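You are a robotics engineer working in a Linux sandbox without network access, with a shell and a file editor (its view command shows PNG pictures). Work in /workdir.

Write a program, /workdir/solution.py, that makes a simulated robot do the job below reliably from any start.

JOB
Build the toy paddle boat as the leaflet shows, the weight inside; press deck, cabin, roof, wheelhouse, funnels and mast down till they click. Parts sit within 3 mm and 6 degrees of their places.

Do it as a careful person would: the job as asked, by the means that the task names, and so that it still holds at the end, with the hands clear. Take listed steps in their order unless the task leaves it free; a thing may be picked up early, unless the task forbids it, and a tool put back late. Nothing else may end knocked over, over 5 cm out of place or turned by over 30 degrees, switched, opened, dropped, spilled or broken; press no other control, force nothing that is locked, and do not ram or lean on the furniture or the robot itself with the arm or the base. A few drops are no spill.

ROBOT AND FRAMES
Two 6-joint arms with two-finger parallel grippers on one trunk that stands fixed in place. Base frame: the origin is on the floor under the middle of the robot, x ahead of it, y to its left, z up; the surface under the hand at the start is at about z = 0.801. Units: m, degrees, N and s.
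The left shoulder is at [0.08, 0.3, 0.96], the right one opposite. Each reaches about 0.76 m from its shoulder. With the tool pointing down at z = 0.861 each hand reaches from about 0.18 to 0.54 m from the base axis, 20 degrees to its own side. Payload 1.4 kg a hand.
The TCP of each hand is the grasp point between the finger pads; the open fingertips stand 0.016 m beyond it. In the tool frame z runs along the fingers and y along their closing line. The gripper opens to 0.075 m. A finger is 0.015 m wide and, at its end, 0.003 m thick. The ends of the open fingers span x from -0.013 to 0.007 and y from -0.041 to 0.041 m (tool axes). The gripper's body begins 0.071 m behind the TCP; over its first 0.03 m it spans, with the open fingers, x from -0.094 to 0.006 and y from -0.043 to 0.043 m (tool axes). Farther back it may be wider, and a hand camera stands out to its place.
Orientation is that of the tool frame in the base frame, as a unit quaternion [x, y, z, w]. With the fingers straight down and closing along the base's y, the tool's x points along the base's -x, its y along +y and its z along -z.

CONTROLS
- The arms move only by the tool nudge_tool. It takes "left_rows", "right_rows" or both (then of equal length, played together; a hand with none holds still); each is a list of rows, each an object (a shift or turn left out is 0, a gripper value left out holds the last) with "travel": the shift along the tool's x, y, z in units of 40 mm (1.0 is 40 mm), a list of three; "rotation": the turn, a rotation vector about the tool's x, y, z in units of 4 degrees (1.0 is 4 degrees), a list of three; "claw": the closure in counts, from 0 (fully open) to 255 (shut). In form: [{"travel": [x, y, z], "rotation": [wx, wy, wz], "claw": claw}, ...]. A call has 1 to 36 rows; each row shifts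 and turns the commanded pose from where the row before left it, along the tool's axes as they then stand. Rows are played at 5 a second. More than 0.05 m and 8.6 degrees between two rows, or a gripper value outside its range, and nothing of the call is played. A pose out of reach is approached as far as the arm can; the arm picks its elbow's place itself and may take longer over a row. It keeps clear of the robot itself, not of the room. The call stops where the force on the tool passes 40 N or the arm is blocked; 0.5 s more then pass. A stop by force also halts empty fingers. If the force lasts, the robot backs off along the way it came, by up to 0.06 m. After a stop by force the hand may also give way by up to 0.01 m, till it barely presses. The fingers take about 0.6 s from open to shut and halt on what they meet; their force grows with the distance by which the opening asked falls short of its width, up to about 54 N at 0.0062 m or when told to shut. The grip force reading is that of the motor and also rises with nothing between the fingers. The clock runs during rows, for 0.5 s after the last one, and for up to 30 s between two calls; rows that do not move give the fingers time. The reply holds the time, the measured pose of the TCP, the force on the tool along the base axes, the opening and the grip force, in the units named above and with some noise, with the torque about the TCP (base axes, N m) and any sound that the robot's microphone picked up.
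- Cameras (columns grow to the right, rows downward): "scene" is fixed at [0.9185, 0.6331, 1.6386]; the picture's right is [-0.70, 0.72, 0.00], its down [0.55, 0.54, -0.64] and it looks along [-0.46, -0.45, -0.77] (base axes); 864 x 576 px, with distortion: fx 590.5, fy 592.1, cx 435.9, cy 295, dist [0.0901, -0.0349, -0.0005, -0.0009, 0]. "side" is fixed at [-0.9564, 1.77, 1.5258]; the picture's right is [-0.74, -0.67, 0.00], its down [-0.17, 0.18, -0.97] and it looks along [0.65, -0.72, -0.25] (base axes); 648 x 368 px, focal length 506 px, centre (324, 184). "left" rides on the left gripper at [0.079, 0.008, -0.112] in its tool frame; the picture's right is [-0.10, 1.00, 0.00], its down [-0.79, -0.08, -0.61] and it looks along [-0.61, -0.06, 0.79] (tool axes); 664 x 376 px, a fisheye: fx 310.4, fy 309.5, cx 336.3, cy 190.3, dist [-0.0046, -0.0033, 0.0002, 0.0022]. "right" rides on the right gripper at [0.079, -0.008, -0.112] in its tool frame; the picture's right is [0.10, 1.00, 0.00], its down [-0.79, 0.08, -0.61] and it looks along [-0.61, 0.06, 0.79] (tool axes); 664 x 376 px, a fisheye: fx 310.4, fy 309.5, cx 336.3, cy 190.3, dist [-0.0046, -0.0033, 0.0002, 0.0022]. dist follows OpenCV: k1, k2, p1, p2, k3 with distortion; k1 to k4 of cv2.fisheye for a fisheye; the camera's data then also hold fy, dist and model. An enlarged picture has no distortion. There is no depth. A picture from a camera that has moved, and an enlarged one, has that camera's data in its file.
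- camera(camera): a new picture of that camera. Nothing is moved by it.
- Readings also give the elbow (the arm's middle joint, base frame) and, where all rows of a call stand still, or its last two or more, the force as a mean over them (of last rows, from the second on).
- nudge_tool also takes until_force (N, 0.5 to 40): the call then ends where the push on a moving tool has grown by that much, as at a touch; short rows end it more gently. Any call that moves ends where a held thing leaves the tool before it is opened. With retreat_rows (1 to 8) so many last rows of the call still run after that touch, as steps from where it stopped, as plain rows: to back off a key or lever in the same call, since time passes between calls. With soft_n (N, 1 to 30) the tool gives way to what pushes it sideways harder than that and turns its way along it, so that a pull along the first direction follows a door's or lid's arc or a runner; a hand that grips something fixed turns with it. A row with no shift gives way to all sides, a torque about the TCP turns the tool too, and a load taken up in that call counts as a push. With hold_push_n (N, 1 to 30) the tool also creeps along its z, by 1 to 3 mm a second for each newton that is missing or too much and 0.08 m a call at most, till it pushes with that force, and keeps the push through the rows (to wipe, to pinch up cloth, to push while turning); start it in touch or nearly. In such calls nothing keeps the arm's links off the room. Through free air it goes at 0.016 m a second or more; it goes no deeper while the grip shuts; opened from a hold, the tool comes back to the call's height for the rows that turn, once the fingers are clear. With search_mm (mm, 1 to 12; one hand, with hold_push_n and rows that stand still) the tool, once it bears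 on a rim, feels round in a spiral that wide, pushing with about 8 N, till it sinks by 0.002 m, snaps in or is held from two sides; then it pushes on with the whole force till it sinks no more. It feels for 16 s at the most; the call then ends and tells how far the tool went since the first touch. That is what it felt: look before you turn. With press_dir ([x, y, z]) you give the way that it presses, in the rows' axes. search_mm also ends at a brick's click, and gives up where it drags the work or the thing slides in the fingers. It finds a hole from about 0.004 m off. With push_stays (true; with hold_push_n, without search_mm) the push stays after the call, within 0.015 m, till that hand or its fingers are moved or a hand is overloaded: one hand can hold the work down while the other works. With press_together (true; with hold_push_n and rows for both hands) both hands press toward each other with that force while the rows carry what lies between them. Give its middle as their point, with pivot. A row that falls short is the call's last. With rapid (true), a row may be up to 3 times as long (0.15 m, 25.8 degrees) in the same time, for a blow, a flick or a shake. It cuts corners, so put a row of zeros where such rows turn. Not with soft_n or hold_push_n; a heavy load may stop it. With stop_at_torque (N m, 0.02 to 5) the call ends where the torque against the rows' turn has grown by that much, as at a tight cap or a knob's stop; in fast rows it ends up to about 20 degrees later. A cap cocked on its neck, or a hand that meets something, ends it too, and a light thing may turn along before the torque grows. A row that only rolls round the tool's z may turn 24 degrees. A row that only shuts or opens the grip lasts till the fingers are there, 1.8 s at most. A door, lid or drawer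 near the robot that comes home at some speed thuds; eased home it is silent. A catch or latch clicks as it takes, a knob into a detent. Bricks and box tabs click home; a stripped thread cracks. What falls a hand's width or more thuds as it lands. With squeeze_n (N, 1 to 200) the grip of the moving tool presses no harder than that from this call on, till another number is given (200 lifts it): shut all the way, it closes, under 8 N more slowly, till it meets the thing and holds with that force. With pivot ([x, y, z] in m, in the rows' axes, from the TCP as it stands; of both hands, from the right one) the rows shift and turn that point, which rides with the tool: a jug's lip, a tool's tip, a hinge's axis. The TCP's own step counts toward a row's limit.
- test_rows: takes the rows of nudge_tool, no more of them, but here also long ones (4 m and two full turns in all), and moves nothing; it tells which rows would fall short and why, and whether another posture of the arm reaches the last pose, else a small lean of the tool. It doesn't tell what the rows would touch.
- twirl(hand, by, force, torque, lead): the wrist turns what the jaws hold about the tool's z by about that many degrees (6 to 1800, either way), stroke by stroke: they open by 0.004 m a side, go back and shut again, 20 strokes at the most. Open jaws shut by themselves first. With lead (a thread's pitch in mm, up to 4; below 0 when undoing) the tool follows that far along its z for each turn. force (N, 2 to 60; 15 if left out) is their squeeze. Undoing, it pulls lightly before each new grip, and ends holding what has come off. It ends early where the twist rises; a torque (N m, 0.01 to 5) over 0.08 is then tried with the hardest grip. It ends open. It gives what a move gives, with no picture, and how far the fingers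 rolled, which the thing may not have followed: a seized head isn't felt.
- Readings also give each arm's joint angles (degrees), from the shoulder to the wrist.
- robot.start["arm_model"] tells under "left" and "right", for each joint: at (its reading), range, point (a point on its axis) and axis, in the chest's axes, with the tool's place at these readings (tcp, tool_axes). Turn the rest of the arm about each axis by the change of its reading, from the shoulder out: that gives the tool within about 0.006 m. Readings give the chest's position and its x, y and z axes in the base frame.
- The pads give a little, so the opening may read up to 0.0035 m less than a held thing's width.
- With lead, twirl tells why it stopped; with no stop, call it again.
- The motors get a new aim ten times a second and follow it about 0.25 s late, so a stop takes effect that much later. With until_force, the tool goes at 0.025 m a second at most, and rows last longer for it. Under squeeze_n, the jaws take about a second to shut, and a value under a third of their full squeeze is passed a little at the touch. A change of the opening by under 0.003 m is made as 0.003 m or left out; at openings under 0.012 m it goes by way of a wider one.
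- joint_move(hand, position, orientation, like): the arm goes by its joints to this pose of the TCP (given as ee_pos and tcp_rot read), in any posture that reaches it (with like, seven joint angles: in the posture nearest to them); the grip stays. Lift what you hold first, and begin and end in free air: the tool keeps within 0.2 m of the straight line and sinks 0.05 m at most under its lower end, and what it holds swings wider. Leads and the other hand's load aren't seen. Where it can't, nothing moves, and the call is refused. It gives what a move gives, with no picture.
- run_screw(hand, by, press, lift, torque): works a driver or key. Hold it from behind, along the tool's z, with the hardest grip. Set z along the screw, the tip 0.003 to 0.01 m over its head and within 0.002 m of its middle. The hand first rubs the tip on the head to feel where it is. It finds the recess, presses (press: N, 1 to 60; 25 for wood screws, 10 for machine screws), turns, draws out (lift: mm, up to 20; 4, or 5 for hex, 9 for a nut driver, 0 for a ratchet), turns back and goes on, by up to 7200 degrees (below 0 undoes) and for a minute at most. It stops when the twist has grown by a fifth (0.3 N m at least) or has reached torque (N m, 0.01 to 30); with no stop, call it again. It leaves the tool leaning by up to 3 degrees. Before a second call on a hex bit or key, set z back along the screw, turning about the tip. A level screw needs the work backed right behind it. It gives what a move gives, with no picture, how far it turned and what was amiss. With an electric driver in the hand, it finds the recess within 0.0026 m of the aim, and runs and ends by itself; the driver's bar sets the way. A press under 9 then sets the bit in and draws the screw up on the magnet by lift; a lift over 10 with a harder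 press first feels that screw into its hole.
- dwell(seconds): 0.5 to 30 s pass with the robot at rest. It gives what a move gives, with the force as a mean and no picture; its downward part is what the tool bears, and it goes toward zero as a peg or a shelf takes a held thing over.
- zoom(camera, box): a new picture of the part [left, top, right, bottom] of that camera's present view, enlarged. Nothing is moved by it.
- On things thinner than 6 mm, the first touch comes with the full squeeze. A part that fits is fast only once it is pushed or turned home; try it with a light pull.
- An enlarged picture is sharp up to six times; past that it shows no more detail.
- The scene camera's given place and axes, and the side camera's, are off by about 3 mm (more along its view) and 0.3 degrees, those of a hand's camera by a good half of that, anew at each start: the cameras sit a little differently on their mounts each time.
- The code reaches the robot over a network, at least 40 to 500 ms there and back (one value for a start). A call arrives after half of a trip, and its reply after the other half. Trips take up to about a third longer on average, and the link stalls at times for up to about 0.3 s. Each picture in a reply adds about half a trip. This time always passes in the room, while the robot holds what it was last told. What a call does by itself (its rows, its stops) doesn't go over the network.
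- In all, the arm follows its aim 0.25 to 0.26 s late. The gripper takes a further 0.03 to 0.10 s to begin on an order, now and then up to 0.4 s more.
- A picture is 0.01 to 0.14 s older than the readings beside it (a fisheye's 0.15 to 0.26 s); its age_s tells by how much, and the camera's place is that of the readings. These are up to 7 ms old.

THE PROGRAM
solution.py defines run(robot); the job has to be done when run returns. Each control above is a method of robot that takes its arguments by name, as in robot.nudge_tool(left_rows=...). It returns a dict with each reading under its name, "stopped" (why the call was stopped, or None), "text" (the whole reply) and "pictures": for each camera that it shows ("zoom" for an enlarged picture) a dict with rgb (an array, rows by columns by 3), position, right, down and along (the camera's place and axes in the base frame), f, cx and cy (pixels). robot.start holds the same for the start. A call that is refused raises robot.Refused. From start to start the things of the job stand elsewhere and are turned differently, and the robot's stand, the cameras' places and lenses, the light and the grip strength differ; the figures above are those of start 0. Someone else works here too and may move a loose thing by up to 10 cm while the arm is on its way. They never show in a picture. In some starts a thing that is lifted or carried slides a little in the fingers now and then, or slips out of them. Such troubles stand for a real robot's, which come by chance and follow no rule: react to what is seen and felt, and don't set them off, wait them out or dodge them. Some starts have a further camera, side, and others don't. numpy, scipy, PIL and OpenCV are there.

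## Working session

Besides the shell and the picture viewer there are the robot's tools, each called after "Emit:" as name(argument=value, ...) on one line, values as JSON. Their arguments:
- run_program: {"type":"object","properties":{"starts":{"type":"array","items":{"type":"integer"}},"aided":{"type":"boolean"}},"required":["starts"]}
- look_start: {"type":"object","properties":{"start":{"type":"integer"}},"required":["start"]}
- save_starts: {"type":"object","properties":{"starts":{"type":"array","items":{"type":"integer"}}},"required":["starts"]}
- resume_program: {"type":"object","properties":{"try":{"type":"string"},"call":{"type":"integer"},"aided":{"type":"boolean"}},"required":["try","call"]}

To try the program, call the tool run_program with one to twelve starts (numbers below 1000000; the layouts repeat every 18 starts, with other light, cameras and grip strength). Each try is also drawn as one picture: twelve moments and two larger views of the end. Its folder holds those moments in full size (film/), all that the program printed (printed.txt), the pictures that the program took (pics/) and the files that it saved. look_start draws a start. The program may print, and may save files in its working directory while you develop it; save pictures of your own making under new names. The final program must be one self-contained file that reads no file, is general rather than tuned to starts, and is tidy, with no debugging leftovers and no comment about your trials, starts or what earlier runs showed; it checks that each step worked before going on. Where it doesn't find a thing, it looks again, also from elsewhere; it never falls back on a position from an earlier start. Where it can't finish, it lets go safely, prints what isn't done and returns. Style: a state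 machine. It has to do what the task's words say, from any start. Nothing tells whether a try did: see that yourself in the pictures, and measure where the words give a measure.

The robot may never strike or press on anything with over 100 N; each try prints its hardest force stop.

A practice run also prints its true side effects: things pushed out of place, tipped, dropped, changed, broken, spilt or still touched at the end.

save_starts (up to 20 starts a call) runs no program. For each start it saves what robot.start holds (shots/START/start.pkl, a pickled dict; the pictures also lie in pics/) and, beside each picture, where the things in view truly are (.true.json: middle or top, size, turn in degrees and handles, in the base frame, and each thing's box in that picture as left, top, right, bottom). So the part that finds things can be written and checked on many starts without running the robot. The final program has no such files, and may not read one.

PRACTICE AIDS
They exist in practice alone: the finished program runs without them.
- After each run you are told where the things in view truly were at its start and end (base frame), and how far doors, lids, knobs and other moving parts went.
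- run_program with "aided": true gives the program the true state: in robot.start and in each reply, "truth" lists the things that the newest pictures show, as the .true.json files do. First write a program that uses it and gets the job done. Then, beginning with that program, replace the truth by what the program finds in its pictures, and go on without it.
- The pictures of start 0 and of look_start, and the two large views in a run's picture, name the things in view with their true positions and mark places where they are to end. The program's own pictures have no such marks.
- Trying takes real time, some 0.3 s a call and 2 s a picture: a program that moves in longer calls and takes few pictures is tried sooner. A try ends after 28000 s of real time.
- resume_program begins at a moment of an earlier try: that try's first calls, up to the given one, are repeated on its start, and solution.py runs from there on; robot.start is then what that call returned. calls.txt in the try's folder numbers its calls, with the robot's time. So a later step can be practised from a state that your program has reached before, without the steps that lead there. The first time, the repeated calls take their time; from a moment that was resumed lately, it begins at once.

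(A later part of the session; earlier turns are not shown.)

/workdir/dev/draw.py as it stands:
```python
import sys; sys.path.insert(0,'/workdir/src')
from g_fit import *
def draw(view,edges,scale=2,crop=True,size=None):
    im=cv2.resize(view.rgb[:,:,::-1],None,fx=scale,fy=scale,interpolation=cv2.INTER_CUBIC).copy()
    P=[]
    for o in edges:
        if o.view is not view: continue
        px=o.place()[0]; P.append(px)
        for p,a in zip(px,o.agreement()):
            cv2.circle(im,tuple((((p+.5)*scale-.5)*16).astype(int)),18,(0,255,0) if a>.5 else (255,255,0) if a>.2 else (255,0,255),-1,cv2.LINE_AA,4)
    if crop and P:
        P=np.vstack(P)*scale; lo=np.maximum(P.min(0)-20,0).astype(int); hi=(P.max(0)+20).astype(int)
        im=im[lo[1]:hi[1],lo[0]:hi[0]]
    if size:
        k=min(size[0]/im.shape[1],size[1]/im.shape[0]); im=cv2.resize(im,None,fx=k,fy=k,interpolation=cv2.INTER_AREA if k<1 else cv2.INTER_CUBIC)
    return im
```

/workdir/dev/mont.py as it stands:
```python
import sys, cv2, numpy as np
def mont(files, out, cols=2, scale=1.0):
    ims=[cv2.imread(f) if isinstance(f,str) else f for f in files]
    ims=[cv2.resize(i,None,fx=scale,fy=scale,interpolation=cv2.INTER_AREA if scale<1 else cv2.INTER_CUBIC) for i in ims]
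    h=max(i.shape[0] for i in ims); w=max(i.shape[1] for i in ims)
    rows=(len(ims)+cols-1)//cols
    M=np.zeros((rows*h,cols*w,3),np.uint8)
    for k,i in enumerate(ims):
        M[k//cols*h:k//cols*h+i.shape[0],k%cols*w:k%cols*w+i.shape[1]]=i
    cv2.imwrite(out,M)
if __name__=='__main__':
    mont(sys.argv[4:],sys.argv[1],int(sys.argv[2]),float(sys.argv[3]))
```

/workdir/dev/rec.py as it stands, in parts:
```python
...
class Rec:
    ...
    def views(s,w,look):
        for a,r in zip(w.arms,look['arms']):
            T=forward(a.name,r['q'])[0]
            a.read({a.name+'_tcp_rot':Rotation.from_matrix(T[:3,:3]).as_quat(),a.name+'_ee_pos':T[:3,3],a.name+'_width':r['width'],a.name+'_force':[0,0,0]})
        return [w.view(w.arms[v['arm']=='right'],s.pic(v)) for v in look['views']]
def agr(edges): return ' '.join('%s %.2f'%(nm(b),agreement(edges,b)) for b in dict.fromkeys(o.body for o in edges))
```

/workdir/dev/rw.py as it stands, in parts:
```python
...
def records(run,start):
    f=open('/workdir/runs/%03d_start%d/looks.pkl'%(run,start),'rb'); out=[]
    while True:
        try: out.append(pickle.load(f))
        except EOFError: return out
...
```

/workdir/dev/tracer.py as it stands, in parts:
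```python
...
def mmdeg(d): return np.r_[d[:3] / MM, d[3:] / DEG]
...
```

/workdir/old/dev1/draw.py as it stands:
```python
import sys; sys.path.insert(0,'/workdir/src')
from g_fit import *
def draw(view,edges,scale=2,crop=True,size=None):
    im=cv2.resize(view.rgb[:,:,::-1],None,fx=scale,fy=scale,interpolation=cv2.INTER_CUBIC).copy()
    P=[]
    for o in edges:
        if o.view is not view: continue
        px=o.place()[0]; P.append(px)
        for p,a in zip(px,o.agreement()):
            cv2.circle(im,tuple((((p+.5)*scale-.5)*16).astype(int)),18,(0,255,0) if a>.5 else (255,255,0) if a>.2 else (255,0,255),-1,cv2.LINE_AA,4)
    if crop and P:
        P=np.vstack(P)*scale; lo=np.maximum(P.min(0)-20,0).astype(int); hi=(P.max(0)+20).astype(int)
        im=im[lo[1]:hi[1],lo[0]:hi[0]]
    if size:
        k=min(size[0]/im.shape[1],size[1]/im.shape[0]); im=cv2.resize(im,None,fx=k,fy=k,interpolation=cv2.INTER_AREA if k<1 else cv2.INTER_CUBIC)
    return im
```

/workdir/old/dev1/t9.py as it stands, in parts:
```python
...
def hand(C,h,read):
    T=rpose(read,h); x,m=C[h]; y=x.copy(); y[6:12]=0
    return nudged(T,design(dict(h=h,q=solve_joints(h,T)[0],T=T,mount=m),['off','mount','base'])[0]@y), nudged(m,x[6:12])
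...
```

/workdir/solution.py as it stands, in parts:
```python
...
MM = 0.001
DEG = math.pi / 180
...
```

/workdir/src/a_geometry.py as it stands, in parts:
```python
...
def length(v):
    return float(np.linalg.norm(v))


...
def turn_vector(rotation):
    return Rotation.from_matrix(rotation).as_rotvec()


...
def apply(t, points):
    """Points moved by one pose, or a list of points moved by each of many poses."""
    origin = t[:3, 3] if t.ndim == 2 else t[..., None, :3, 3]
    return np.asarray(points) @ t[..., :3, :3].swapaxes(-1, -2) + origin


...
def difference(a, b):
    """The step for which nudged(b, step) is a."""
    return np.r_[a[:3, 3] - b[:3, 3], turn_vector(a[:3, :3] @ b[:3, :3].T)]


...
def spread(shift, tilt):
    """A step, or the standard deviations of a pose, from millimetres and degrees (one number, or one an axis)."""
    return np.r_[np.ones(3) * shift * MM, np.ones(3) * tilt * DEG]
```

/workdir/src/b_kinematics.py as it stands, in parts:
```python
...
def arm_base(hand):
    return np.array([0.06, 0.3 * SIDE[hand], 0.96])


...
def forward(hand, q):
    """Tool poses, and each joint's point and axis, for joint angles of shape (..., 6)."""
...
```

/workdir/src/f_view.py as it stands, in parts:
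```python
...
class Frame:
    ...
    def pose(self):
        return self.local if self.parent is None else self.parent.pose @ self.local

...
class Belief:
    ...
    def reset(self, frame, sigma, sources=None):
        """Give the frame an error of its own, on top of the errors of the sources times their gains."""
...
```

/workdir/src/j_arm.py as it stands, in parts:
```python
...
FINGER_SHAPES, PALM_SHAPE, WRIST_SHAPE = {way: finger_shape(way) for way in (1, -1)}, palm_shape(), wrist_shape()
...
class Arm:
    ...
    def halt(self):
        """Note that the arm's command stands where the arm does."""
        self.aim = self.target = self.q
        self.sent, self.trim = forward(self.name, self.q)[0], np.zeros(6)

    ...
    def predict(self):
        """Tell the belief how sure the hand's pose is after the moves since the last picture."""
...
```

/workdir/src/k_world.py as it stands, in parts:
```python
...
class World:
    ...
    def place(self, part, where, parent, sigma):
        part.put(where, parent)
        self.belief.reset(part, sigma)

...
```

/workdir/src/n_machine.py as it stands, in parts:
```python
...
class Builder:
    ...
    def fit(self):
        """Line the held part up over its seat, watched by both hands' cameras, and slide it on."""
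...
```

```bash
cd /workdir; cat src/j_arm.py; cat dev/tracer.py; cat dev/rw.py
```

```text
from i_find import *  # build: drop


# ----------------------------------------------------------------------------
# An arm: its readings, and where its hand and camera truly are
# ----------------------------------------------------------------------------

OPEN = 0.075
FINGER_SHAPES, PALM_SHAPE, WRIST_SHAPE = {way: finger_shape(way) for way in (1, -1)}, palm_shape(), wrist_shape()
FOREARM_SHAPE = Shape(prism(circle(40, sides=8), 0, FOREARM / MM, OTHER), spacing=100)
JOINT_PLAY = np.radians([0.2, 0.2, 0.25, 0.4, 0.4, 0.25])

# Balls that enclose the hand: middle in tool axes and radius, in millimetres
HAND_BALLS = np.array([(-5, 38, -5, 24), (-5, -38, -5, 24), (-20, 45, -50, 38), (-20, -45, -50, 38), (-65, 40, -75, 42),
                       (-65, -40, -75, 42), (-35, 0, -100, 50), (-44, 0, -165, 50), (35, 0, -127, 25), (82, 0, -125, 26)]) * MM
BALL_RADII = np.r_[HAND_BALLS[:, 3], np.full(9, 0.052)]


class Arm:
    def __init__(self, name, belief, start):
        self.name, self.belief = name, belief
        self.base, self.hand = Frame(pose(position=arm_base(name))), Frame(np.eye(4), shape=PALM_SHAPE)
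        self.fingers = [Frame(np.eye(4), self.hand, shape) for shape in FINGER_SHAPES.values()]
        self.offsets, self.play = JointErrors(), JointErrors()
        self.read(start)
        self.lens = start["pictures"][name]
        self.mount = inverse(forward(name, self.q)[0]) @ camera_pose(self.lens)
        self.camera = Frame(self.mount, self.hand)
        self.last_seen, self.held = self.q, None
        self.halt()
        belief.reset(self.base, spread([10, 5, 5], 0.7))
        belief.reset(self.offsets, np.radians([0.5, 1.2, 1.5, 2.5, 2, 2]))
        belief.reset(self.play, JOINT_PLAY)
        belief.reset(self.camera, spread(2, 0.2))
        self.predict()

    def halt(self):
        """Note that the arm's command stands where the arm does."""
        self.aim = self.target = self.q
        self.sent, self.trim = forward(self.name, self.q)[0], np.zeros(6)

    def read(self, reply):
        def reading(key):
            return np.array(reply[f"{self.name}_{key}"])

        self.q = solve_joints(self.name, pose(Rotation.from_quat(reading("tcp_rot")).as_matrix(), reading("ee_pos")))[0]
        self.width, self.force = float(reading("width")), reading("force")
        self.hand.local = self.tool(self.q)
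        for way, finger in zip(FINGER_SHAPES, self.fingers):
            finger.local = pose(position=way * Y * self.width / 2)

    def read_picture(self, picture):
        self.q = solve_joints(self.name, camera_pose(picture) @ inverse(self.mount))[0]
        self.hand.local = self.tool(self.q)

    def predict(self):
        """Tell the belief how sure the hand's pose is after the moves since the last picture."""
        moved_by = abs(self.q - self.last_seen).max()
        kept = math.exp(-moved_by / (30 * DEG)) * (0.9 if moved_by > 0.2 * DEG else 0.98)
        self.play.local, self.last_seen = kept * self.play.local, self.q
        self.hand.local = self.tool(self.q)
        by_joints, by_base = jacobian(self.name, self.q), np.eye(6)
        by_base[:3, 3:] = -skew(self.hand.local[:3, 3] - self.base.local[:3, 3])
        self.belief.reset(self.play, JOINT_PLAY * math.sqrt(1 - kept**2), {self.play: kept * np.eye(6)})
        self.belief.reset(self.hand, spread(0.15, 0.06), {self.offsets: by_joints, self.play: by_joints, self.base: by_base})

    @property
    def to_world(self):
        return self.base.local @ pose(position=-arm_base(self.name))

    @property
    def errors(self):
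        return self.offsets.local + self.play.local

    def tool(self, q):
        """Where the tool truly is at these joint readings."""
        return self.to_world @ forward(self.name, q + self.errors)[0]

    def joints(self, tool):
        """The joint readings that bring the tool truly there, and their room to the limits."""
        return solve_joints(self.name, inverse(self.to_world) @ tool, self.errors)

    def nearest_joints(self, tool):
        """Where the tool is out of reach as it stands, it leans outwards as far as it has to."""
        leans, outwards = np.arange(0, 45, 1.5) * DEG, tool[..., None, :3, 3] - self.base.local[:3, 3]
        turns = turn((unit(np.cross(outwards, Z)) * leans[:, None]).reshape(-1, 3)).reshape(*tool.shape[:-2], -1, 3, 3)
        q, room = self.joints(pose(turns @ tool[..., None, :3, :3], tool[..., None, :3, 3]))
        best = np.argmax(np.minimum(room, 0) - 0.05 * leans, -1)
        return np.clip(np.take_along_axis(q, best[..., None, None], -2)[..., 0, :], JOINT_LOW, JOINT_HIGH)

    def balls(self, q):
        """The middles of balls that enclose the hand, the wrist's yaw motor, the forearm (four) and the upper arm (four)."""
        tool, points, axes = forward(self.name, q + self.errors)
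        shoulder, elbow, wrist = points[..., 1:2, :], points[..., 2:3, :], points[..., 3:4, :]
        along = np.arange(4)[:, None] / 4
        middles = [apply(tool, HAND_BALLS[:, :3]), (points + 0.06 * axes)[..., 4:5, :],
                   wrist + (elbow - wrist) * along, elbow + (shoulder - elbow) * along]
        return apply(self.to_world, np.concatenate(middles, -2))

    def links(self, q):
        """The forearm and the wrist as bodies."""
        _, (_, _, elbow, wrist, centre, _), axes = forward(self.name, q + self.errors)
        return [Frame(self.to_world @ pose(np.c_[np.cross(unit(run), axes[3]), -axes[3], unit(run)], start), shape=shape)
                for shape, start, run in ((FOREARM_SHAPE, elbow, wrist - elbow), (WRIST_SHAPE, wrist, centre - wrist))]

    def box_round(self, point, radius):
        """The part of the hand camera's fisheye picture that holds a ball."""
        local = apply(inverse(self.camera.pose), point)
        size = np.array(self.lens["rgb"].shape[1::-1])
        middle = unit(local[:2]) * angle_between(local, Z) * self.lens["f"] + (self.lens["cx"], self.lens["cy"])
        half = np.clip(math.atan2(radius, length(local)) * self.lens["f"], 56, 260) * np.array([1, 0.5])
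        middle = np.clip(middle, half, size - half)
        return [int(round(edge)) for edge in (*(middle - half), *(middle + half))]
# ---- development tracing ----
import sys, time, pickle, traceback, os
np.set_printoptions(precision=1, suppress=True, linewidth=200)
TR = dict(n=0, calls=0, clock=0, out=None, truth={})
def trace(*a):
    print('%4.0f c%d p%d' % (TR['clock'], TR['calls'], TR['n']), *[' '.join(str(x).replace('array', '').replace('np.float64', '').split()) if i else x for i, x in enumerate(a)], file=TR['out'], flush=True)
def mmdeg(d): return np.r_[d[:3] / MM, d[3:] / DEG]
def nm(b): return b.kind.name.split()[-1][:7] if isinstance(b, Part) else 'board' if b.shape.radius > .3 else 'finger'
def trace_look(world, views, edges):
    for view in views:
        TR['n'] += 1
        im = view.rgb[:, :, ::-1].copy()
        for o in edges:
            if o.view is view:
                for p, a in zip(o.place()[0], o.agreement()):
                    cv2.circle(im, tuple((np.clip(p, -99, 999) * 16).astype(int).tolist()), 14, (0, 255, 0) if a > .5 else (255, 255, 0) if a > .2 else (255, 0, 255), -1, cv2.LINE_AA, 4)
        cv2.putText(im, str(TR['n']), (5, 25), 0, .9, (255, 255, 255), 2)
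        cv2.imwrite('o%03d.jpg' % TR['n'], im)
    bodies = list(dict.fromkeys(o.body for o in edges))
    trace('   look', ' '.join('%s %.2f/%d' % (nm(b), agreement(edges, b), showing(edges, b)) for b in bodies))
    pickle.dump(dict(n=TR['n'], views=[dict(pose=v.frame.pose, f=v.focal, middle=v.middle, call=v.call, arm=v.arm_name) for v in views], board=world.board.pose,
                     parts=[(p.kind.name, p.pose if world.knows(p) else None, p.done, any(p is a.held for a in world.arms)) for p in world.parts],
                     arms=[dict(q=a.q, hand=a.hand.pose, width=a.width, base=a.base.local, offsets=a.offsets.local, play=a.play.local, camera=a.camera.local) for a in world.arms], truth=dict(TR['truth'])), TR['log'])
    TR['log'].flush()
def true_place(part):
    T = TR['truth']; key = part.kind.name.split()[-1]
    if 'boat hull' not in T: return ''
    h = T['boat hull']; R = turn(Z * h['yaw'] * DEG); out = []
    for t in TR['last']:
        if t['name'].split()[-1] == key: out.append(np.r_[(np.array(t['centre']) - h['centre']) @ R / MM, wrap((t['yaw'] - h['yaw']) * DEG) / DEG, t.get('tilt', 0)])
    return ('true', out)
class Spy:
    def __init__(s, robot): s.robot, s.start, s.Refused = robot, robot.start, robot.Refused
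    def __getattr__(s, name):
        def call(**kw):
            r = getattr(s.robot, name)(**kw); TR['calls'] += 1; TR['clock'] = r.get('clock', TR['clock'])
            for t in r.get('truth') or []: TR['truth'][t['name']] = t
            if name == 'zoom': TR['last'] = r.get('truth') or []
            if name not in ('zoom', 'test_rows') or name == 'test_rows' and 'every row' not in r['text']:
                extra = [l for l in r['text'].splitlines() if not l.startswith(('left_', 'right_', 'chest', 'clock', 'stops so')) and 'joints allow' not in l]
                if extra or r['stopped']: trace('      TEXT', extra, r['stopped'])
            return r
        return call
plain_run = run
def run(robot):
    TR['out'], TR['log'] = open('out.txt', 'w'), open('looks.pkl', 'wb')
    pickle.dump({k: v for k, v in robot.start.items() if k != 'pictures'}, open('start.pkl', 'wb'))
    try: plain_run(Spy(robot))
    except Exception: trace(traceback.format_exc()); print(traceback.format_exc()[-300:])
    trace('cpu %.0f' % time.process_time())
"""restore(run,start,n) -> World as it was after picture n"""
import sys,pickle,glob; sys.path.insert(0,'/workdir/src')
from n_machine import *
np.set_printoptions(precision=1,suppress=True,linewidth=200)
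def records(run,start):
    f=open('/workdir/runs/%03d_start%d/looks.pkl'%(run,start),'rb'); out=[]
    while True:
        try: out.append(pickle.load(f))
        except EOFError: return out
def restore(run,start,n=9999):
    s=pickle.load(open('/workdir/shots/%d/start.pkl'%(start%18),'rb'))
    w=World(s); r=[r for r in records(run,start) if r['n']<=n][-1]
    for a,d in zip(w.arms,r['arms']):
        a.q,a.width=d['q'],d['width']; a.base.local,a.offsets.local,a.play.local,a.camera.local,a.hand.local=d['base'],d['offsets'],d['play'],d['camera'],d['hand']; a.halt()
        for way,f in zip(FINGER_SHAPES,a.fingers): f.local=pose(position=way*Y*a.width/2)
    w.board.local=r['board']; w.belief.reset(w.board,spread(1,.1))
    for p,(name,where,done,held) in zip(w.parts,r['parts']):
        if where is None: continue
        arm=min(w.arms,key=lambda a:length(a.hand.pose[:3,3]-where[:3,3]))
        w.place(p,where,arm.hand if held else p.support if done else w.board,spread(1,1)); p.done=done
        if held: arm.held=p
    return w
```

```bash
cd /workdir; grep -E " look | travel | aim " runs/020_start6/out.txt | sed -E 's/ +/ /g' | cut -c1-250 | head -32; cat src/b_kinematics.py
```

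```text
 4 c3 p1 look 
 8 c6 p2 look 
 8 c8 p4 look board 0.81/0
 8 c8 p4 aim left [-46.7 35.6 60.5 77.8 29.4 88.7] of 157
 15 c10 p5 look board 0.83/112 hull 0.95/71 deck 0.85/0 wheel 0.81/0
 15 c10 p5 aim left [ 16. 37.3 55.1 82.6 -18.5 -55.1] of 187
 21 c12 p6 look board 0.82/0 hull 0.88/0 deck 0.75/87 wheel 0.87/87 roof 0.66/0
 21 c12 p6 aim right [ 31.3 32.2 64.3 84.7 -17.3 -88.3] of 138
 25 c14 p7 look board 0.75/98 hull 1.04/80 cabin 0.53/0 roof 0.98/58
 25 c14 p7 aim right [-12.7 17.7 83.5 78.6 4.5 75.8] of 132
 32 c16 p8 look board 0.71/0 hull 0.71/0 cabin 0.51/140 roof 0.64/0
 32 c16 p8 aim right [ -6. 37.2 74.8 58.3 -29.9 -100.8] of 153
 43 c18 p9 look board 0.73/39
 43 c18 p9 aim left [-31.1 36.8 70.4 76. 17.1 84.1] of 285
 49 c20 p10 look board 0.78/33 hull 0.94/36 ring 0.79/92 wheel 0.40/6
 53 c21 p10 travel left [-31.4 19.4 102.3 50.4 15.9 91.2] shortfall 0.0
 55 c23 p11 look board 0.82/62 hull 0.85/47 weight 0.79/181 deck 0.97/52 ring 0.85/106 wheel 0.82/32
 59 c26 p12 look board 0.58/8 weight 0.77/187
 66 c30 p12 travel left [-44.6 50.4 47.6 65.3 -11.3 -52.5] shortfall 0.0
 73 c31 p12 aim right [ 4.2 -23. 147.3 6.6 39.7 3.7] of 41
 80 c34 p14 look board 0.33/93 hull 0.40/126 weight 0.44/340 ring 0.45/23 roof 0.22/25 wheelho 0.38/172 funnel 0.30/78 deck 0.90/0
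 85 c38 p16 look weight 0.32/329 roof 0.54/12 funnel 0.00/107 board 0.46/20 deck 0.87/0 wheelho 0.57/16 flag 0.01/0
 89 c40 p16 aim right [16.1 -3. 91.9 69.3 21.6 79.2] of 9
 92 c42 p17 look board 0.79/0 weight 0.19/0 ring 0.70/0 wheel 0.59/0 wheelho 0.69/0 funnel 0.37/0 flag 0.65/0
 99 c43 p17 aim left [-47.2 36.4 66. 62.6 19.9 112.8] of 152
 105 c45 p18 look board 0.80/70 weight 0.42/188 deck 0.80/0 ring 0.75/114 wheel 0.54/0 wheelho 0.71/99 flag 0.58/5
 105 c45 p18 travel left [-44.6 51.5 45.2 66.3 -10.9 -52.8] shortfall 0.0
 112 c46 p18 aim right [-1.8 1.6 89.7 74.9 38.1 37.6] of 39
 117 c49 p20 look board 0.31/39 hull 0.26/90 weight 0.45/183 ring 0.66/14 roof 0.22/26 wheelho 0.42/79 funnel 0.35/90 deck 0.23/0 wheel 0.74/0 flag 0.09/0
 122 c53 p22 look board 0.00/5 hull 0.48/66 weight 0.48/171 roof 0.50/12 funnel 0.34/20 deck 0.01/0 wheelho 0.74/0 flag 0.00/0
 126 c57 p24 look hull 0.45/62 weight 0.50/170 funnel 0.37/21 deck 0.02/0 wheelho 0.74/0
 143 c66 p26 look hull 0.44/68 weight 0.51/172 roof 0.31/0 funnel 0.31/20 deck 0.02/0 wheelho 0.72/0 flag 0.00/0
from a_geometry import *  # build: drop


# ----------------------------------------------------------------------------
# Arm kinematics. Joints: yaw, shoulder, elbow, wrist pitch, wrist yaw, roll
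# ----------------------------------------------------------------------------

SIDE = {"left": 1, "right": -1}
SHOULDER_OUT, UPPER_ARM, WRIST_LINK = 0.02, 0.264, 0.0739
FOREARM, FOREARM_BEND = math.hypot(0.245, 0.06), math.atan2(0.06, 0.245)
FULL_STRETCH = UPPER_ARM + FOREARM - 0.004
WRIST_TO_TCP = np.array([0.044, 0.0, 0.1664])
FINGERS_DOWN = np.diag([-1.0, 1.0, -1.0])
JOINT_LOW = np.radians([-120, -88, 28, -88, -88, -118])
JOINT_HIGH = np.radians([120, 118, 164, 88, 88, 118])
JOINT_STIFFNESS = np.array([80, 85, 75, 10, 10, 10])
MOST_WIND_UP, FIRM_PUSH = 17 * DEG, 30


def arm_base(hand):
    return np.array([0.06, 0.3 * SIDE[hand], 0.96])


def axis_turns(axis, angles):
    """Rotation matrices about one of the base axes (0, 1 or 2)."""
    i, j = (axis + 1) % 3, (axis + 2) % 3
    result = np.zeros(np.shape(angles) + (3, 3))
    result[..., axis, axis] = 1
    result[..., i, i] = result[..., j, j] = np.cos(angles)
    result[..., j, i] = np.sin(angles)
    result[..., i, j] = -result[..., j, i]
    return result


def forward(hand, q):
    """Tool poses, and each joint's point and axis, for joint angles of shape (..., 6)."""
    q = np.asarray(q, float)
    yaw = axis_turns(2, q[..., 0])
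    out, across = yaw[..., 0], yaw[..., 1]

    def link(angle):
        return out * np.sin(angle)[..., None] + Z * np.cos(angle)[..., None]

    pitch = q[..., 1:4].sum(-1)
    shoulder = arm_base(hand) + SHOULDER_OUT * out
    elbow = shoulder + UPPER_ARM * link(q[..., 1])
    wrist = elbow + FOREARM * link(q[..., 1] + q[..., 2] - FOREARM_BEND)
    centre = wrist + WRIST_LINK * link(pitch)
    pitched = yaw @ axis_turns(1, pitch - math.pi)
    rotation = pitched @ axis_turns(0, q[..., 4]) @ axis_turns(2, q[..., 5]) @ FINGERS_DOWN
    tool = pose(rotation, centre + rotation @ WRIST_TO_TCP)
    points = [shoulder - SHOULDER_OUT * out, shoulder, elbow, wrist, centre, centre]
    axes = [yaw[..., 2], across, across, across, pitched[..., 0], -rotation[..., 2]]
    return tool, np.stack(points, -2), np.stack(axes, -2)


def solve_joints(hand, tool, errors=np.zeros(6)):
    """Joint angles for tool poses, and their room to the nearest limit (below 0: out of reach)."""
    rotation = tool[..., :3, :3]
    centre = tool[..., :3, 3] - rotation @ WRIST_TO_TCP - arm_base(hand)
    yaw = np.arctan2(centre[..., 1], centre[..., 0])
    m = axis_turns(2, -yaw) @ rotation @ FINGERS_DOWN
    lean = np.arctan2(m[..., 0, 2], m[..., 2, 2])
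    wrist_yaw = -np.arcsin(np.clip(m[..., 1, 2], -1, 1))
    roll = np.arctan2(m[..., 1, 0], m[..., 1, 1])
    out = np.hypot(centre[..., 0], centre[..., 1]) - SHOULDER_OUT + WRIST_LINK * np.sin(lean)
    up = centre[..., 2] + WRIST_LINK * np.cos(lean)
    cosine = (out**2 + up**2 - UPPER_ARM**2 - FOREARM**2) / (2 * UPPER_ARM * FOREARM)
    bend = np.maximum(np.arccos(np.clip(cosine, -1, 1)), JOINT_LOW[2] + errors[2] - FOREARM_BEND)
    shoulder = np.arctan2(out, up) - np.arctan2(FOREARM * np.sin(bend), UPPER_ARM + FOREARM * np.cos(bend))
    elbow = bend + FOREARM_BEND
    q = np.stack([yaw, shoulder, elbow, lean + math.pi - shoulder - elbow, wrist_yaw, roll], -1) - errors
    room = np.minimum(q - JOINT_LOW, JOINT_HIGH - q).min(-1)
    return q, np.minimum(room, (FULL_STRETCH - np.hypot(out, up)) / 0.1)


def jacobian(hand, q):
    """The tool's shift and turn (base axes) for a small turn of each joint."""
    tool, points, axes = forward(hand, q)
    return np.vstack([np.cross(axes, tool[:3, 3] - points).T, axes.T])


def wind_up(hand, q):
    """By how much each joint's command has to lead the joint for the tool to press straight down with one newton."""
    tool, points, axes = forward(hand, q)
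    return -np.cross(axes, tool[..., None, :3, 3] - points)[..., 2] / JOINT_STIFFNESS
```

```bash
cd /workdir/dev; cat > /tmp/t.py <<'E'
from rw import *
np.set_printoptions(precision=2)
for r in records(20,6)[:16]:
    a=r['arms'][0]
    print(r['n'],[v['arm'] for v in r['views']],[v['call'] for v in r['views']],'q',(a['q']/DEG).round(0),'off',a['offsets']/DEG,'play',a['play']/DEG,'base',mmdeg(difference(a['base'],pose(position=arm_base('left')))) if 0 else (a['base'][:3,3]-arm_base('left'))/MM, turn_vector(a['base'][:3,:3])/DEG)
E
PYTHONPATH=. timeout 100 python /tmp/t.py; cat ../src/f_view.py; cat t19.py
```

```text
from e_colour import *  # build: drop


# ----------------------------------------------------------------------------
# Frames, what is believed about them, and camera views
# ----------------------------------------------------------------------------

class Frame:
    """A pose in a parent frame (or in the world), and the shape that rides on it."""

    def __init__(self, local, parent=None, shape=None):
        self.local, self.parent, self.shape = local, parent, shape

    @property
    def pose(self):
        return self.local if self.parent is None else self.parent.pose @ self.local

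    @property
    def centre(self):
        return apply(self.pose, self.shape.centre)

    def lineage(self):
        return [self] + (self.parent.lineage() if self.parent else [])

    def move(self, step):
        self.local = nudged(self.local, step)

    def put(self, where, parent):
        self.local, self.parent = where if parent is None else inverse(parent.pose) @ where, parent


class JointErrors:
    """By how much an arm's six joints stand off their readings. A belief treats it as a frame."""

    def __init__(self):
        self.local = np.zeros(6)

    def move(self, step):
        self.local = self.local + step


class Belief:
    """The joint covariance of the steps (in its parent's axes) by which each of some frames may be off."""

    def __init__(self):
        self.slots, self.covariance = {}, np.zeros((0, 0))

    def reset(self, frame, sigma, sources=None):
        """Give the frame an error of its own, on top of the errors of the sources times their gains."""
        if frame not in self.slots:
            self.slots[frame] = len(self.covariance) + np.arange(6)
            self.covariance = np.pad(self.covariance, (0, 6))
        change = np.eye(len(self.covariance))
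        change[self.slots[frame]] = 0
        for source, gain in (sources or {}).items():
            change[np.ix_(self.slots[frame], self.slots[source])] = gain
        self.covariance = change @ self.covariance @ change.T
        self.loosen(frame, sigma)

    def loosen(self, frame, sigma, gain=np.eye(6)):
        self.covariance[np.ix_(self.slots[frame], self.slots[frame])] += gain * sigma**2 @ gain.T

    def save(self):
        return [frame.local for frame in self.slots], self.covariance.copy()

    def restore(self, saved):
        for frame, local in zip(self.slots, saved[0]):
            frame.local = local
        self.covariance = saved[1].copy()


def camera_pose(picture):
    axes = np.array([picture["right"], picture["down"], picture["along"]], float).T
    return pose(Rotation.from_matrix(axes).as_matrix(), picture["position"])


class View:
    """An undistorted picture, the frame of its camera and the pieces of the robot as they then stood."""

    def __init__(self, picture, frame, blockers):
        self.rgb = np.ascontiguousarray(picture["rgb"])
        self.size, self.gain = np.array(self.rgb.shape[1::-1]), balance(self.rgb)
        self.focal, self.middle = picture["f"], np.array([picture["cx"], picture["cy"]]) - 0.5
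        self.frame, self.blockers = frame, blockers
        self.call, self.arm_name = TR["calls"], TR.get("arm")  # dev
        self.codes = colour_codes(cv2.GaussianBlur(self.rgb, (3, 3), 0.7) * self.gain)
        self.open = self.ground = None

    @property
    def eye(self):
        return self.frame.pose[:3, 3]

    def freeze(self, anchor):
        """Tie the view to the anchor instead of the arms, so that it stays right when they move on."""
        self.frame, *self.blockers = [Frame(inverse(anchor.pose) @ frame.pose, anchor, frame.shape)
                                      for frame in (self.frame, *self.blockers)]
        return self

    def project(self, points):
        """Pixels and depths of points in the world."""
        local = apply(inverse(self.frame.pose), points)
        depth = np.maximum(local[..., 2], 5 * MM)
        return local[..., :2] * (self.focal / depth)[..., None] + self.middle, depth

    def rays(self, pixels):
        """Directions in the world, each of depth one."""
        flat = (np.asarray(pixels) - self.middle) / self.focal
        return np.concatenate([flat, np.ones_like(flat[..., :1])], -1) @ self.frame.pose[:3, :3].T

    def holds(self, pixels, margin=0):
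        return ((pixels >= margin) & (pixels <= self.size - 1 - margin)).all(-1)

    def cast(self, pixels, bodies):
        """Depth and paint of what should show at each pixel."""
        return cast(self.eye, self.rays(pixels), list(bodies) + self.blockers)

    def silhouette(self, bodies):
        filled = np.zeros(self.codes.shape, np.uint8)
        for body in bodies:
            for piece in body.shape.pieces:
                pixels, depth = self.project(apply(body.pose, piece))
                if depth.max() > 0.03:
                    cv2.fillConvexPoly(filled, cv2.convexHull(pixels.round().astype(np.int32)), 1)
        return filled

    def mask(self, board, bodies):
        """Note which pixels are taken up neither by these bodies nor by the robot, and how much each looks like bare ground."""
        self.open = np.pad(1 - cv2.dilate(self.silhouette([*bodies, *self.blockers]), None)[1:-1, 1:-1], 1)
        self.ground = GROUND_LIKENESS[cv2.erode(self.silhouette([board]), None, iterations=4), self.codes]

    def sample(self, points):
        """Colour code, likeness to bare ground, openness (0 or 1) and depth where points in the world show."""
        pixels, depth = self.project(points)
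        pixels = np.clip(pixels + 0.5, 0, self.size - 1).astype(np.int32)
        index = pixels[..., 1] * self.size[0] + pixels[..., 0]
        return self.codes.take(index), self.ground.take(index), self.open.take(index), depth


def cast(origin, rays, bodies):
    """For each ray: how many of its lengths away it meets the first of the bodies, and the paint there."""
    depth, paint = np.full(len(rays), np.inf), np.full(len(rays), OTHER)
    for body in bodies:
        back = inverse(body.pose)
        reach, face = body.shape.cast(apply(back, origin), rays @ back[:3, :3].T)
        nearer = reach < depth
        depth[nearer], paint[nearer] = reach[nearer], body.shape.paints[face[nearer]]
    return depth, paint
# replay surveys
from rec import *
from truth import *
import k_world
def replay(R,verbose=False):
    w=World(R.start()); L=R.looks; Q={}
    def spot(parts,least):
        for p in parts:
            s=w.spot(p,w.album,least)
            if s: Q[p]=s.quality
    for l,a in zip(L,w.arms): w.gauge_camera(a,R.views(w,l)[0])
    V=R.views(w,L[2]); w.locate_board(V); E=w.update(V); spot(w.missing[:5],SURE)
    for l in L[3:7]:
        E=w.update(R.views(w,l))
        if verbose: print(agr(E))
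    spot(w.missing,SURE); spot(w.missing,LIKELY)
    return w,Q
if __name__=='__main__':
  for d in sys.argv[1:]:
    t=time.time(); R=Rec(d); w,Q=replay(R,True)
    print(d[-8:],w.board.pose[:3,3]/MM,' '.join('%s %.2f'%(nm(p),Q.get(p,0)) for p in w.parts),'%.0fs'%(time.time()-t))
    for p in w.missing:
        B=[w.board,w.fittings,*w.known]
        for v in w.album: v.mask(w.board,B[1:])
        for sp in likely_spots(p.kind,w.album,w.board,5):
            near=best_views(w.album,apply(w.board.pose,sp),p.shape.radius)
            S=sightings_at(p.kind,near,w.board.pose@pose(position=np.r_[sp[:2],ground_height(sp)]),B)
            print('   ',nm(p),sp/MM,[w.album.index(v) for v in near],np.array([s.quality for s in S]))Traceback (most recent call last):
  File "/tmp/t.py", line 1, in <module>
    from rw import *
  File "/workdir/dev/rw.py", line 3, in <module>
    from n_machine import *
  File "/workdir/src/n_machine.py", line 1, in <module>
    from m_rig import *  # build: drop
    ^^^^^^^^^^^^^^^^^^^
  File "/workdir/src/m_rig.py", line 1, in <module>
    from l_plan import *  # build: drop
    ^^^^^^^^^^^^^^^^^^^^
  File "/workdir/src/l_plan.py", line 1, in <module>
    from k_world import *  # build: drop
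    ^^^^^^^^^^^^^^^^^^^^^
  File "/workdir/src/k_world.py", line 1, in <module>
    from j_arm import *  # build: drop
    ^^^^^^^^^^^^^^^^^^^
  File "/workdir/src/j_arm.py", line 1, in <module>
    from i_find import *  # build: drop
    ^^^^^^^^^^^^^^^^^^^^
  File "/workdir/src/i_find.py", line 1, in <module>
    from h_kit import *  # build: drop
    ^^^^^^^^^^^^^^^^^^^
  File "/workdir/src/h_kit.py", line 1, in <module>
    from g_fit import *  # build: drop
    ^^^^^^^^^^^^^^^^^^^
  File "/workdir/src/g_fit.py", line 1, in <module>
    from f_view import *  # build: drop
    ^^^^^^^^^^^^^^^^^^^^
  File "/workdir/src/f_view.py", line 1, in <module>
    from e_colour import *  # build: drop
    ^^^^^^^^^^^^^^^^^^^^^^
  File "/workdir/src/e_colour.py", line 1, in <module>
    from d_shapes import *  # build: drop
    ^^^^^^^^^^^^^^^^^^^^^^
  File "/workdir/src/d_shapes.py", line 1, in <module>
    from c_mesh import *  # build: drop
    ^^^^^^^^^^^^^^^^^^^^
  File "/workdir/src/c_mesh.py", line 1, in <module>
    from b_kinematics import *  # build: drop
    ^^^^^^^^^^^^^^^^^^^^^^^^^^
  File "/workdir/src/b_kinematics.py", line 1, in <module>
    from a_geometry import *  # build: drop
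    ^^^^^^^^^^^^^^^^^^^^^^^^
  File "/workdir/src/a_geometry.py", line 7, in <module>
    import cv2
ModuleNotFoundError: No module named 'cv2'
```

```bash
cd /workdir/dev; echo $PYTHONPATH; cp /tmp/t.py t30.py; timeout 100 python t30.py; cat rec.py; cat ed.py
```

```text
1 ['left'] [3] q [-8.  8. 72. 82.  0.  0.] off [0. 0. 0. 0. 0. 0.] play [0. 0. 0. 0. 0. 0.] base [0. 0. 0.] [0. 0. 0.]
2 ['right'] [6] q [-8.  8. 72. 82.  0.  0.] off [0. 0. 0. 0. 0. 0.] play [0. 0. 0. 0. 0. 0.] base [0. 0. 0.] [0. 0. 0.]
4 ['left', 'right'] [7, 8] q [-8.  8. 72. 82. -0.  0.] off [ 0.2   0.78  1.18  4.44 -0.04  2.45] play [ 0.03  0.02  0.03  0.11 -0.    0.04] base [1.68 0.99 1.27] [-0.16  0.28  0.4 ]
5 ['left'] [10] q [-47.  35.  61.  78.  29.  89.] off [ 0.52  0.31  1.05  6.29 -1.2   0.25] play [ 0.04  0.09  0.09  0.16  0.02 -0.12] base [13.13 -0.85  1.51] [ 0.33 -0.02  0.94]
6 ['left'] [12] q [ 16.  37.  55.  80. -18. -55.] off [ 0.55 -0.79  1.97  6.33 -1.11 -0.63] play [-0.44 -0.22  0.11  0.83 -0.16 -0.2 ] base [13.06 -2.79  0.69] [0.17 0.2  1.27]
7 ['right'] [14] q [ 16.  37.  55.  80. -18. -55.] off [ 0.57 -0.89  2.12  6.24 -1.1  -0.66] play [-0.39 -0.2   0.1   0.74 -0.16 -0.18] base [15.1  -1.86  0.19] [0.15 0.21 1.31]
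8 ['right'] [16] q [ 16.  37.  55.  80. -18. -55.] off [ 0.59 -0.84  2.08  6.26 -1.11 -0.63] play [-0.38 -0.19  0.1   0.72 -0.15 -0.18] base [14.5  -2.05  0.25] [0.16 0.21 1.34]
9 ['right'] [18] q [ 16.  37.  55.  80. -18. -55.] off [ 0.55 -0.85  1.95  6.39 -1.11 -0.65] play [-0.37 -0.19  0.09  0.71 -0.14 -0.18] base [14.81 -1.61  1.08] [0.15 0.2  1.25]
10 ['left'] [20] q [-31.  36.  71.  76.  17.  84.] off [ 0.54 -0.79  1.91  6.39 -1.12 -0.64] play [-0.05  0.07  0.07 -0.    0.01  0.  ] base [14.55 -1.64  1.09] [0.19 0.21 1.27]
11 ['left'] [23] q [-31.  20. 102.  51.  16.  91.] off [ 0.6  -0.55  0.17  8.11 -1.31 -0.6 ] play [ 0.27  0.13 -0.08 -0.3   0.31 -0.2 ] base [15.6  -1.27 -2.22] [ 0.33 -0.04  1.2 ]
12 ['left'] [26] q [-31.  19. 108.  44.  15.  91.] off [ 0.6  -0.55  0.13  8.15 -1.31 -0.6 ] play [ 0.25  0.08 -0.09 -0.28  0.33 -0.14] base [15.63 -1.25 -2.32] [ 0.34 -0.06  1.2 ]
14 ['left', 'right'] [33, 34] q [-45.  51.  48.  65. -11. -52.] off [ 0.66 -0.41 -0.1   8.21 -1.41 -0.51] play [-0.22  0.18  0.11  0.12 -0.47  0.08] base [14.39 -2.23 -1.46] [0.46 0.14 1.26]
16 ['left', 'right'] [37, 38] q [-44.  50.  53.  60. -10. -53.] off [ 0.66 -0.44 -0.14  8.2  -1.41 -0.5 ] play [-0.27  0.11  0.02 -0.04 -0.62  0.07] base [14.28 -2.27 -1.42] [0.45 0.21 1.25]
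17 ['right'] [42] q [-44.  51.  47.  66. -10. -53.] off [ 0.65 -0.5  -0.18  8.36 -1.34 -0.49] play [-0.1  -0.1  -0.06  0.23 -0.3   0.02] base [14.73 -2.37 -1.98] [0.38 0.17 1.21]
18 ['left'] [45] q [-47.  37.  67.  63.  20. 113.] off [ 0.64 -0.45 -0.13  8.39 -1.34 -0.47] play [ 0.13  0.12  0.18 -0.01  0.29  0.06] base [15.03 -2.23 -2.19] [0.42 0.06 1.23]
20 ['left', 'right'] [48, 49] q [-45.  52.  45.  66. -11. -52.] off [ 0.64 -0.48 -0.07  8.48 -1.27 -0.45] play [ 0.07 -0.17 -0.06  0.3   0.44 -0.12] base [15.31 -2.31 -2.36] [ 0.35 -0.09  1.24]
"""recorded runs: looks.pkl + pics"""
import os; os.environ['OPENBLAS_NUM_THREADS']='1'
import sys,glob,json,pickle,time; sys.path.insert(0,'/workdir/src')
from n_machine import *
from draw import draw
from mont import mont
np.set_printoptions(precision=2,suppress=True,linewidth=170)
def mmdeg(d): return np.r_[d[:3] / MM, d[3:] / DEG]
def nm(b): return b.kind.name.split()[-1][:7] if isinstance(b, Part) else 'board' if b.shape.radius > .3 else 'finger'
def picture(f):
    p=json.load(open(f[:-4]+'.json')); p['rgb']=cv2.imread(f)[:,:,::-1].copy(); return p
class Rec:
    def __init__(s,run,start=None):
        s.d=run if start is None else glob.glob('/workdir/runs/%03d_start%d'%(run,start))[0]; s.looks=[]
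        with open(s.d+'/looks.pkl','rb') as f:
            while True:
                try: s.looks.append(pickle.load(f))
                except Exception: break
        F=sorted(glob.glob(s.d+'/pics/*_zoom.png'),key=lambda f:int(f.split('/')[-1].split('_')[0]))
        for l in s.looks:
            for k,v in enumerate(l['views']): v['n']=l['n']-len(l['views'])+k+1; v['file']=F[v['n']-1] if v['n']<=len(F) else None
    def pic(s,v): return picture(v['file'])
    def start(s):
        if os.path.exists(s.d+'/start.pkl'): r=pickle.load(open(s.d+'/start.pkl','rb'))
        else: r=pickle.load(open('/workdir/shots/%s/start.pkl'%s.d.split('start')[-1],'rb'))
        r['pictures']={h:picture(s.d+'/pics/000_%s.png'%h) for h in SIDE}
        return r
    def views(s,w,look):
        for a,r in zip(w.arms,look['arms']):
            T=forward(a.name,r['q'])[0]
            a.read({a.name+'_tcp_rot':Rotation.from_matrix(T[:3,:3]).as_quat(),a.name+'_ee_pos':T[:3,3],a.name+'_width':r['width'],a.name+'_force':[0,0,0]})
        return [w.view(w.arms[v['arm']=='right'],s.pic(v)) for v in look['views']]
def agr(edges): return ' '.join('%s %.2f'%(nm(b),agreement(edges,b)) for b in dict.fromkeys(o.body for o in edges))
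def sub(p,*pairs):
    p=p if p.startswith('/') else '/workdir/src/'+p; s=open(p).read()
    for a,b in zip(pairs[::2],pairs[1::2]):
        if a not in s: print('NOT FOUND',p,a[:70])
        s=s.replace(a,b)
    open(p,'w').write(s)
def between(p,a,b,new):
    p=p if p.startswith('/') else '/workdir/src/'+p; s=open(p).read(); i=s.index(a); j=s.index(b,i) if b else len(s)
    open(p,'w').write(s[:i]+new+s[j:])
```

```bash
cd /workdir/dev; cat > t31.py <<'E'
# free fit of each picture of one arm against the recorded world
from rec import *
import rw
run,start,name=int(sys.argv[1]),int(sys.argv[2]),sys.argv[3]
R=Rec(run,start)
def restore(R,r):
    w=World(R.start())
    for a,d in zip(w.arms,r['arms']):
        a.q,a.width=d['q'],d['width']; a.base.local,a.offsets.local,a.play.local,a.camera.local,a.hand.local=d['base'],d['offsets'],d['play'],d['camera'],d['hand']; a.halt(); a.last_seen=a.q
        for way,f in zip(FINGER_SHAPES,a.fingers): f.local=pose(position=way*Y*a.width/2)
        for f in (a.base,a.offsets,a.camera): w.belief.reset(f,spread(.01,.01))
    w.board.local=r['board']; w.belief.reset(w.board,spread(.01,.01))
    for p,(nme,where,done,held) in zip(w.parts,r['parts']):
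        if where is None: continue
        arm=min(w.arms,key=lambda a:length(a.hand.pose[:3,3]-where[:3,3]))
        w.place(p,where,arm.hand if held else p.support if done else w.board,spread(1,1)); p.done=done
        if held: arm.held=p
    return w
if __name__=='__main__':
  ref=[l for l in R.looks if l['n']==int(sys.argv[4])][0]
  for l in R.looks[2:int(sys.argv[5])]:
    if name not in [v['arm'] for v in l['views']]: continue
    l2=dict(l); l2['board']=ref['board']; l2['parts']=[p if p[3] or k==1 else rp for k,(p,rp) in enumerate(zip(l['parts'],ref['parts']))]
    w=restore(R,l2); a=w.arms[name=='right']; a.base.local=ref['arms'][name=='right']['base']
    V=[v for v,d in zip(R.views(w,l),l['views']) if d['arm']==name]
    for k in range(2):
        w.belief.reset(a.offsets,np.radians([.3,.3,.3,3,3,1])); a.predict()
        B=[w.board,*w.known]; E=fit(w.belief,V,B,B)
    tool,P,A=forward(name,a.q+a.errors); com=apply(tool,(-.03,0,-.11))
    tq=-np.cross(A,com-P)[:,2]*1000
    print(l['n'],(a.q/DEG).round(0),a.errors/DEG,tq[3:].round(0),agr(E)[:60])
E
timeout 500 python t31.py 20 6 left 12 20
```

```text
4 [-8.  8. 72. 82. -0.  0.] [ 0.9 -0.2 -0.2  7.6 -1.2 -0.5] [10.  1. -0.] board 0.82 hull 0.86 deck 0.80 ring 0.58 wheel 0.78 roof 0.8
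5 [-47.  35.  61.  78.  29.  89.] [ 0.5 -0.6  0.6  7.8 -1.  -0.4] [ -4. -14.   1.] board 0.83 hull 0.98 deck 0.92 ring 0.79 wheel 0.82 wheelho 
6 [ 16.  37.  55.  80. -18. -55.] [ 0.1 -1.6  1.7  8.4 -1.2 -0.6] [-9.  8. -3.] board 0.82 hull 0.88 deck 0.77 ring 0.81 wheel 0.88 roof 0.8
10 [-31.  36.  71.  76.  17.  84.] [ 0.3 -1.2  1.5  7.6 -1.5 -0.3] [-26.  -1.   3.] board 0.78 hull 0.95 ring 0.81 wheel 0.40
11 [-31.  20. 102.  51.  16.  91.] [ 0.9 -0.4  0.1  7.9 -1.  -0.8] [-0. -1.  0.] board 0.82 hull 0.86 weight 0.80 deck 0.97 ring 0.86 wheel 0
12 [-31.  19. 108.  44.  15.  91.] [ 0.8 -0.5  0.   7.8 -1.  -0.7] [ 3. -1. -0.] board 0.58 weight 0.78
14 [-45.  51.  48.  65. -11. -52.] [-1.1 -0.5  0.5 10.5 -1.9  0.3] [ 3.  2. -1.] board 0.70 hull 0.93 weight 0.77 ring 0.73 roof 0.99 wheelho
16 [-44.  50.  53.  60. -10. -53.] [-0.3 -0.4  0.2 10.7 -2.4  0.4] [ 7.  1. -0.] board 0.52 hull 0.81 weight 0.80 roof 0.24 wheelho 0.41
18 [-47.  37.  67.  63.  20. 113.] [ 0.7 -0.2  0.2  8.4 -1.  -0.4] [17. -6. -3.] board 0.80 hull 0.94 weight 0.69 deck 0.74 ring 0.74 wheel 0
20 [-45.  52.  45.  66. -11. -52.] [-1.1 -0.5  0.5 10.5 -2.1  0.4] [ 4.  2. -1.] board 0.66 hull 0.94 weight 0.81 ring 0.75 roof 1.05 wheelho
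22 [-44.  50.  53.  59. -12. -53.] [-0.4 -0.4  0.4 10.6 -2.1  0.1] [ 8.  3. -1.] board 0.62 hull 0.85 weight 0.80 roof 0.39 wheelho 0.45
24 [-44.  50.  54.  58. -11. -52.] [-0.1 -0.5  0.1 11.  -1.9  0.2] [ 7.  2. -1.] board 0.48 hull 0.73 weight 0.80 wheelho 0.39
26 [-45.  51.  52.  61. -11. -52.] [-0.2 -0.5  0.1 11.2 -2.2  0.4] [ 5.  2. -1.] board 0.54 hull 0.67 weight 0.80 wheelho 0.44
28 [-45.  50.  55.  58. -11. -52.] [-0.2 -0.4  0.1 11.  -2.1  0.4] [ 7.  2. -1.] board 0.47 hull 0.77 weight 0.80 wheelho 0.40
```

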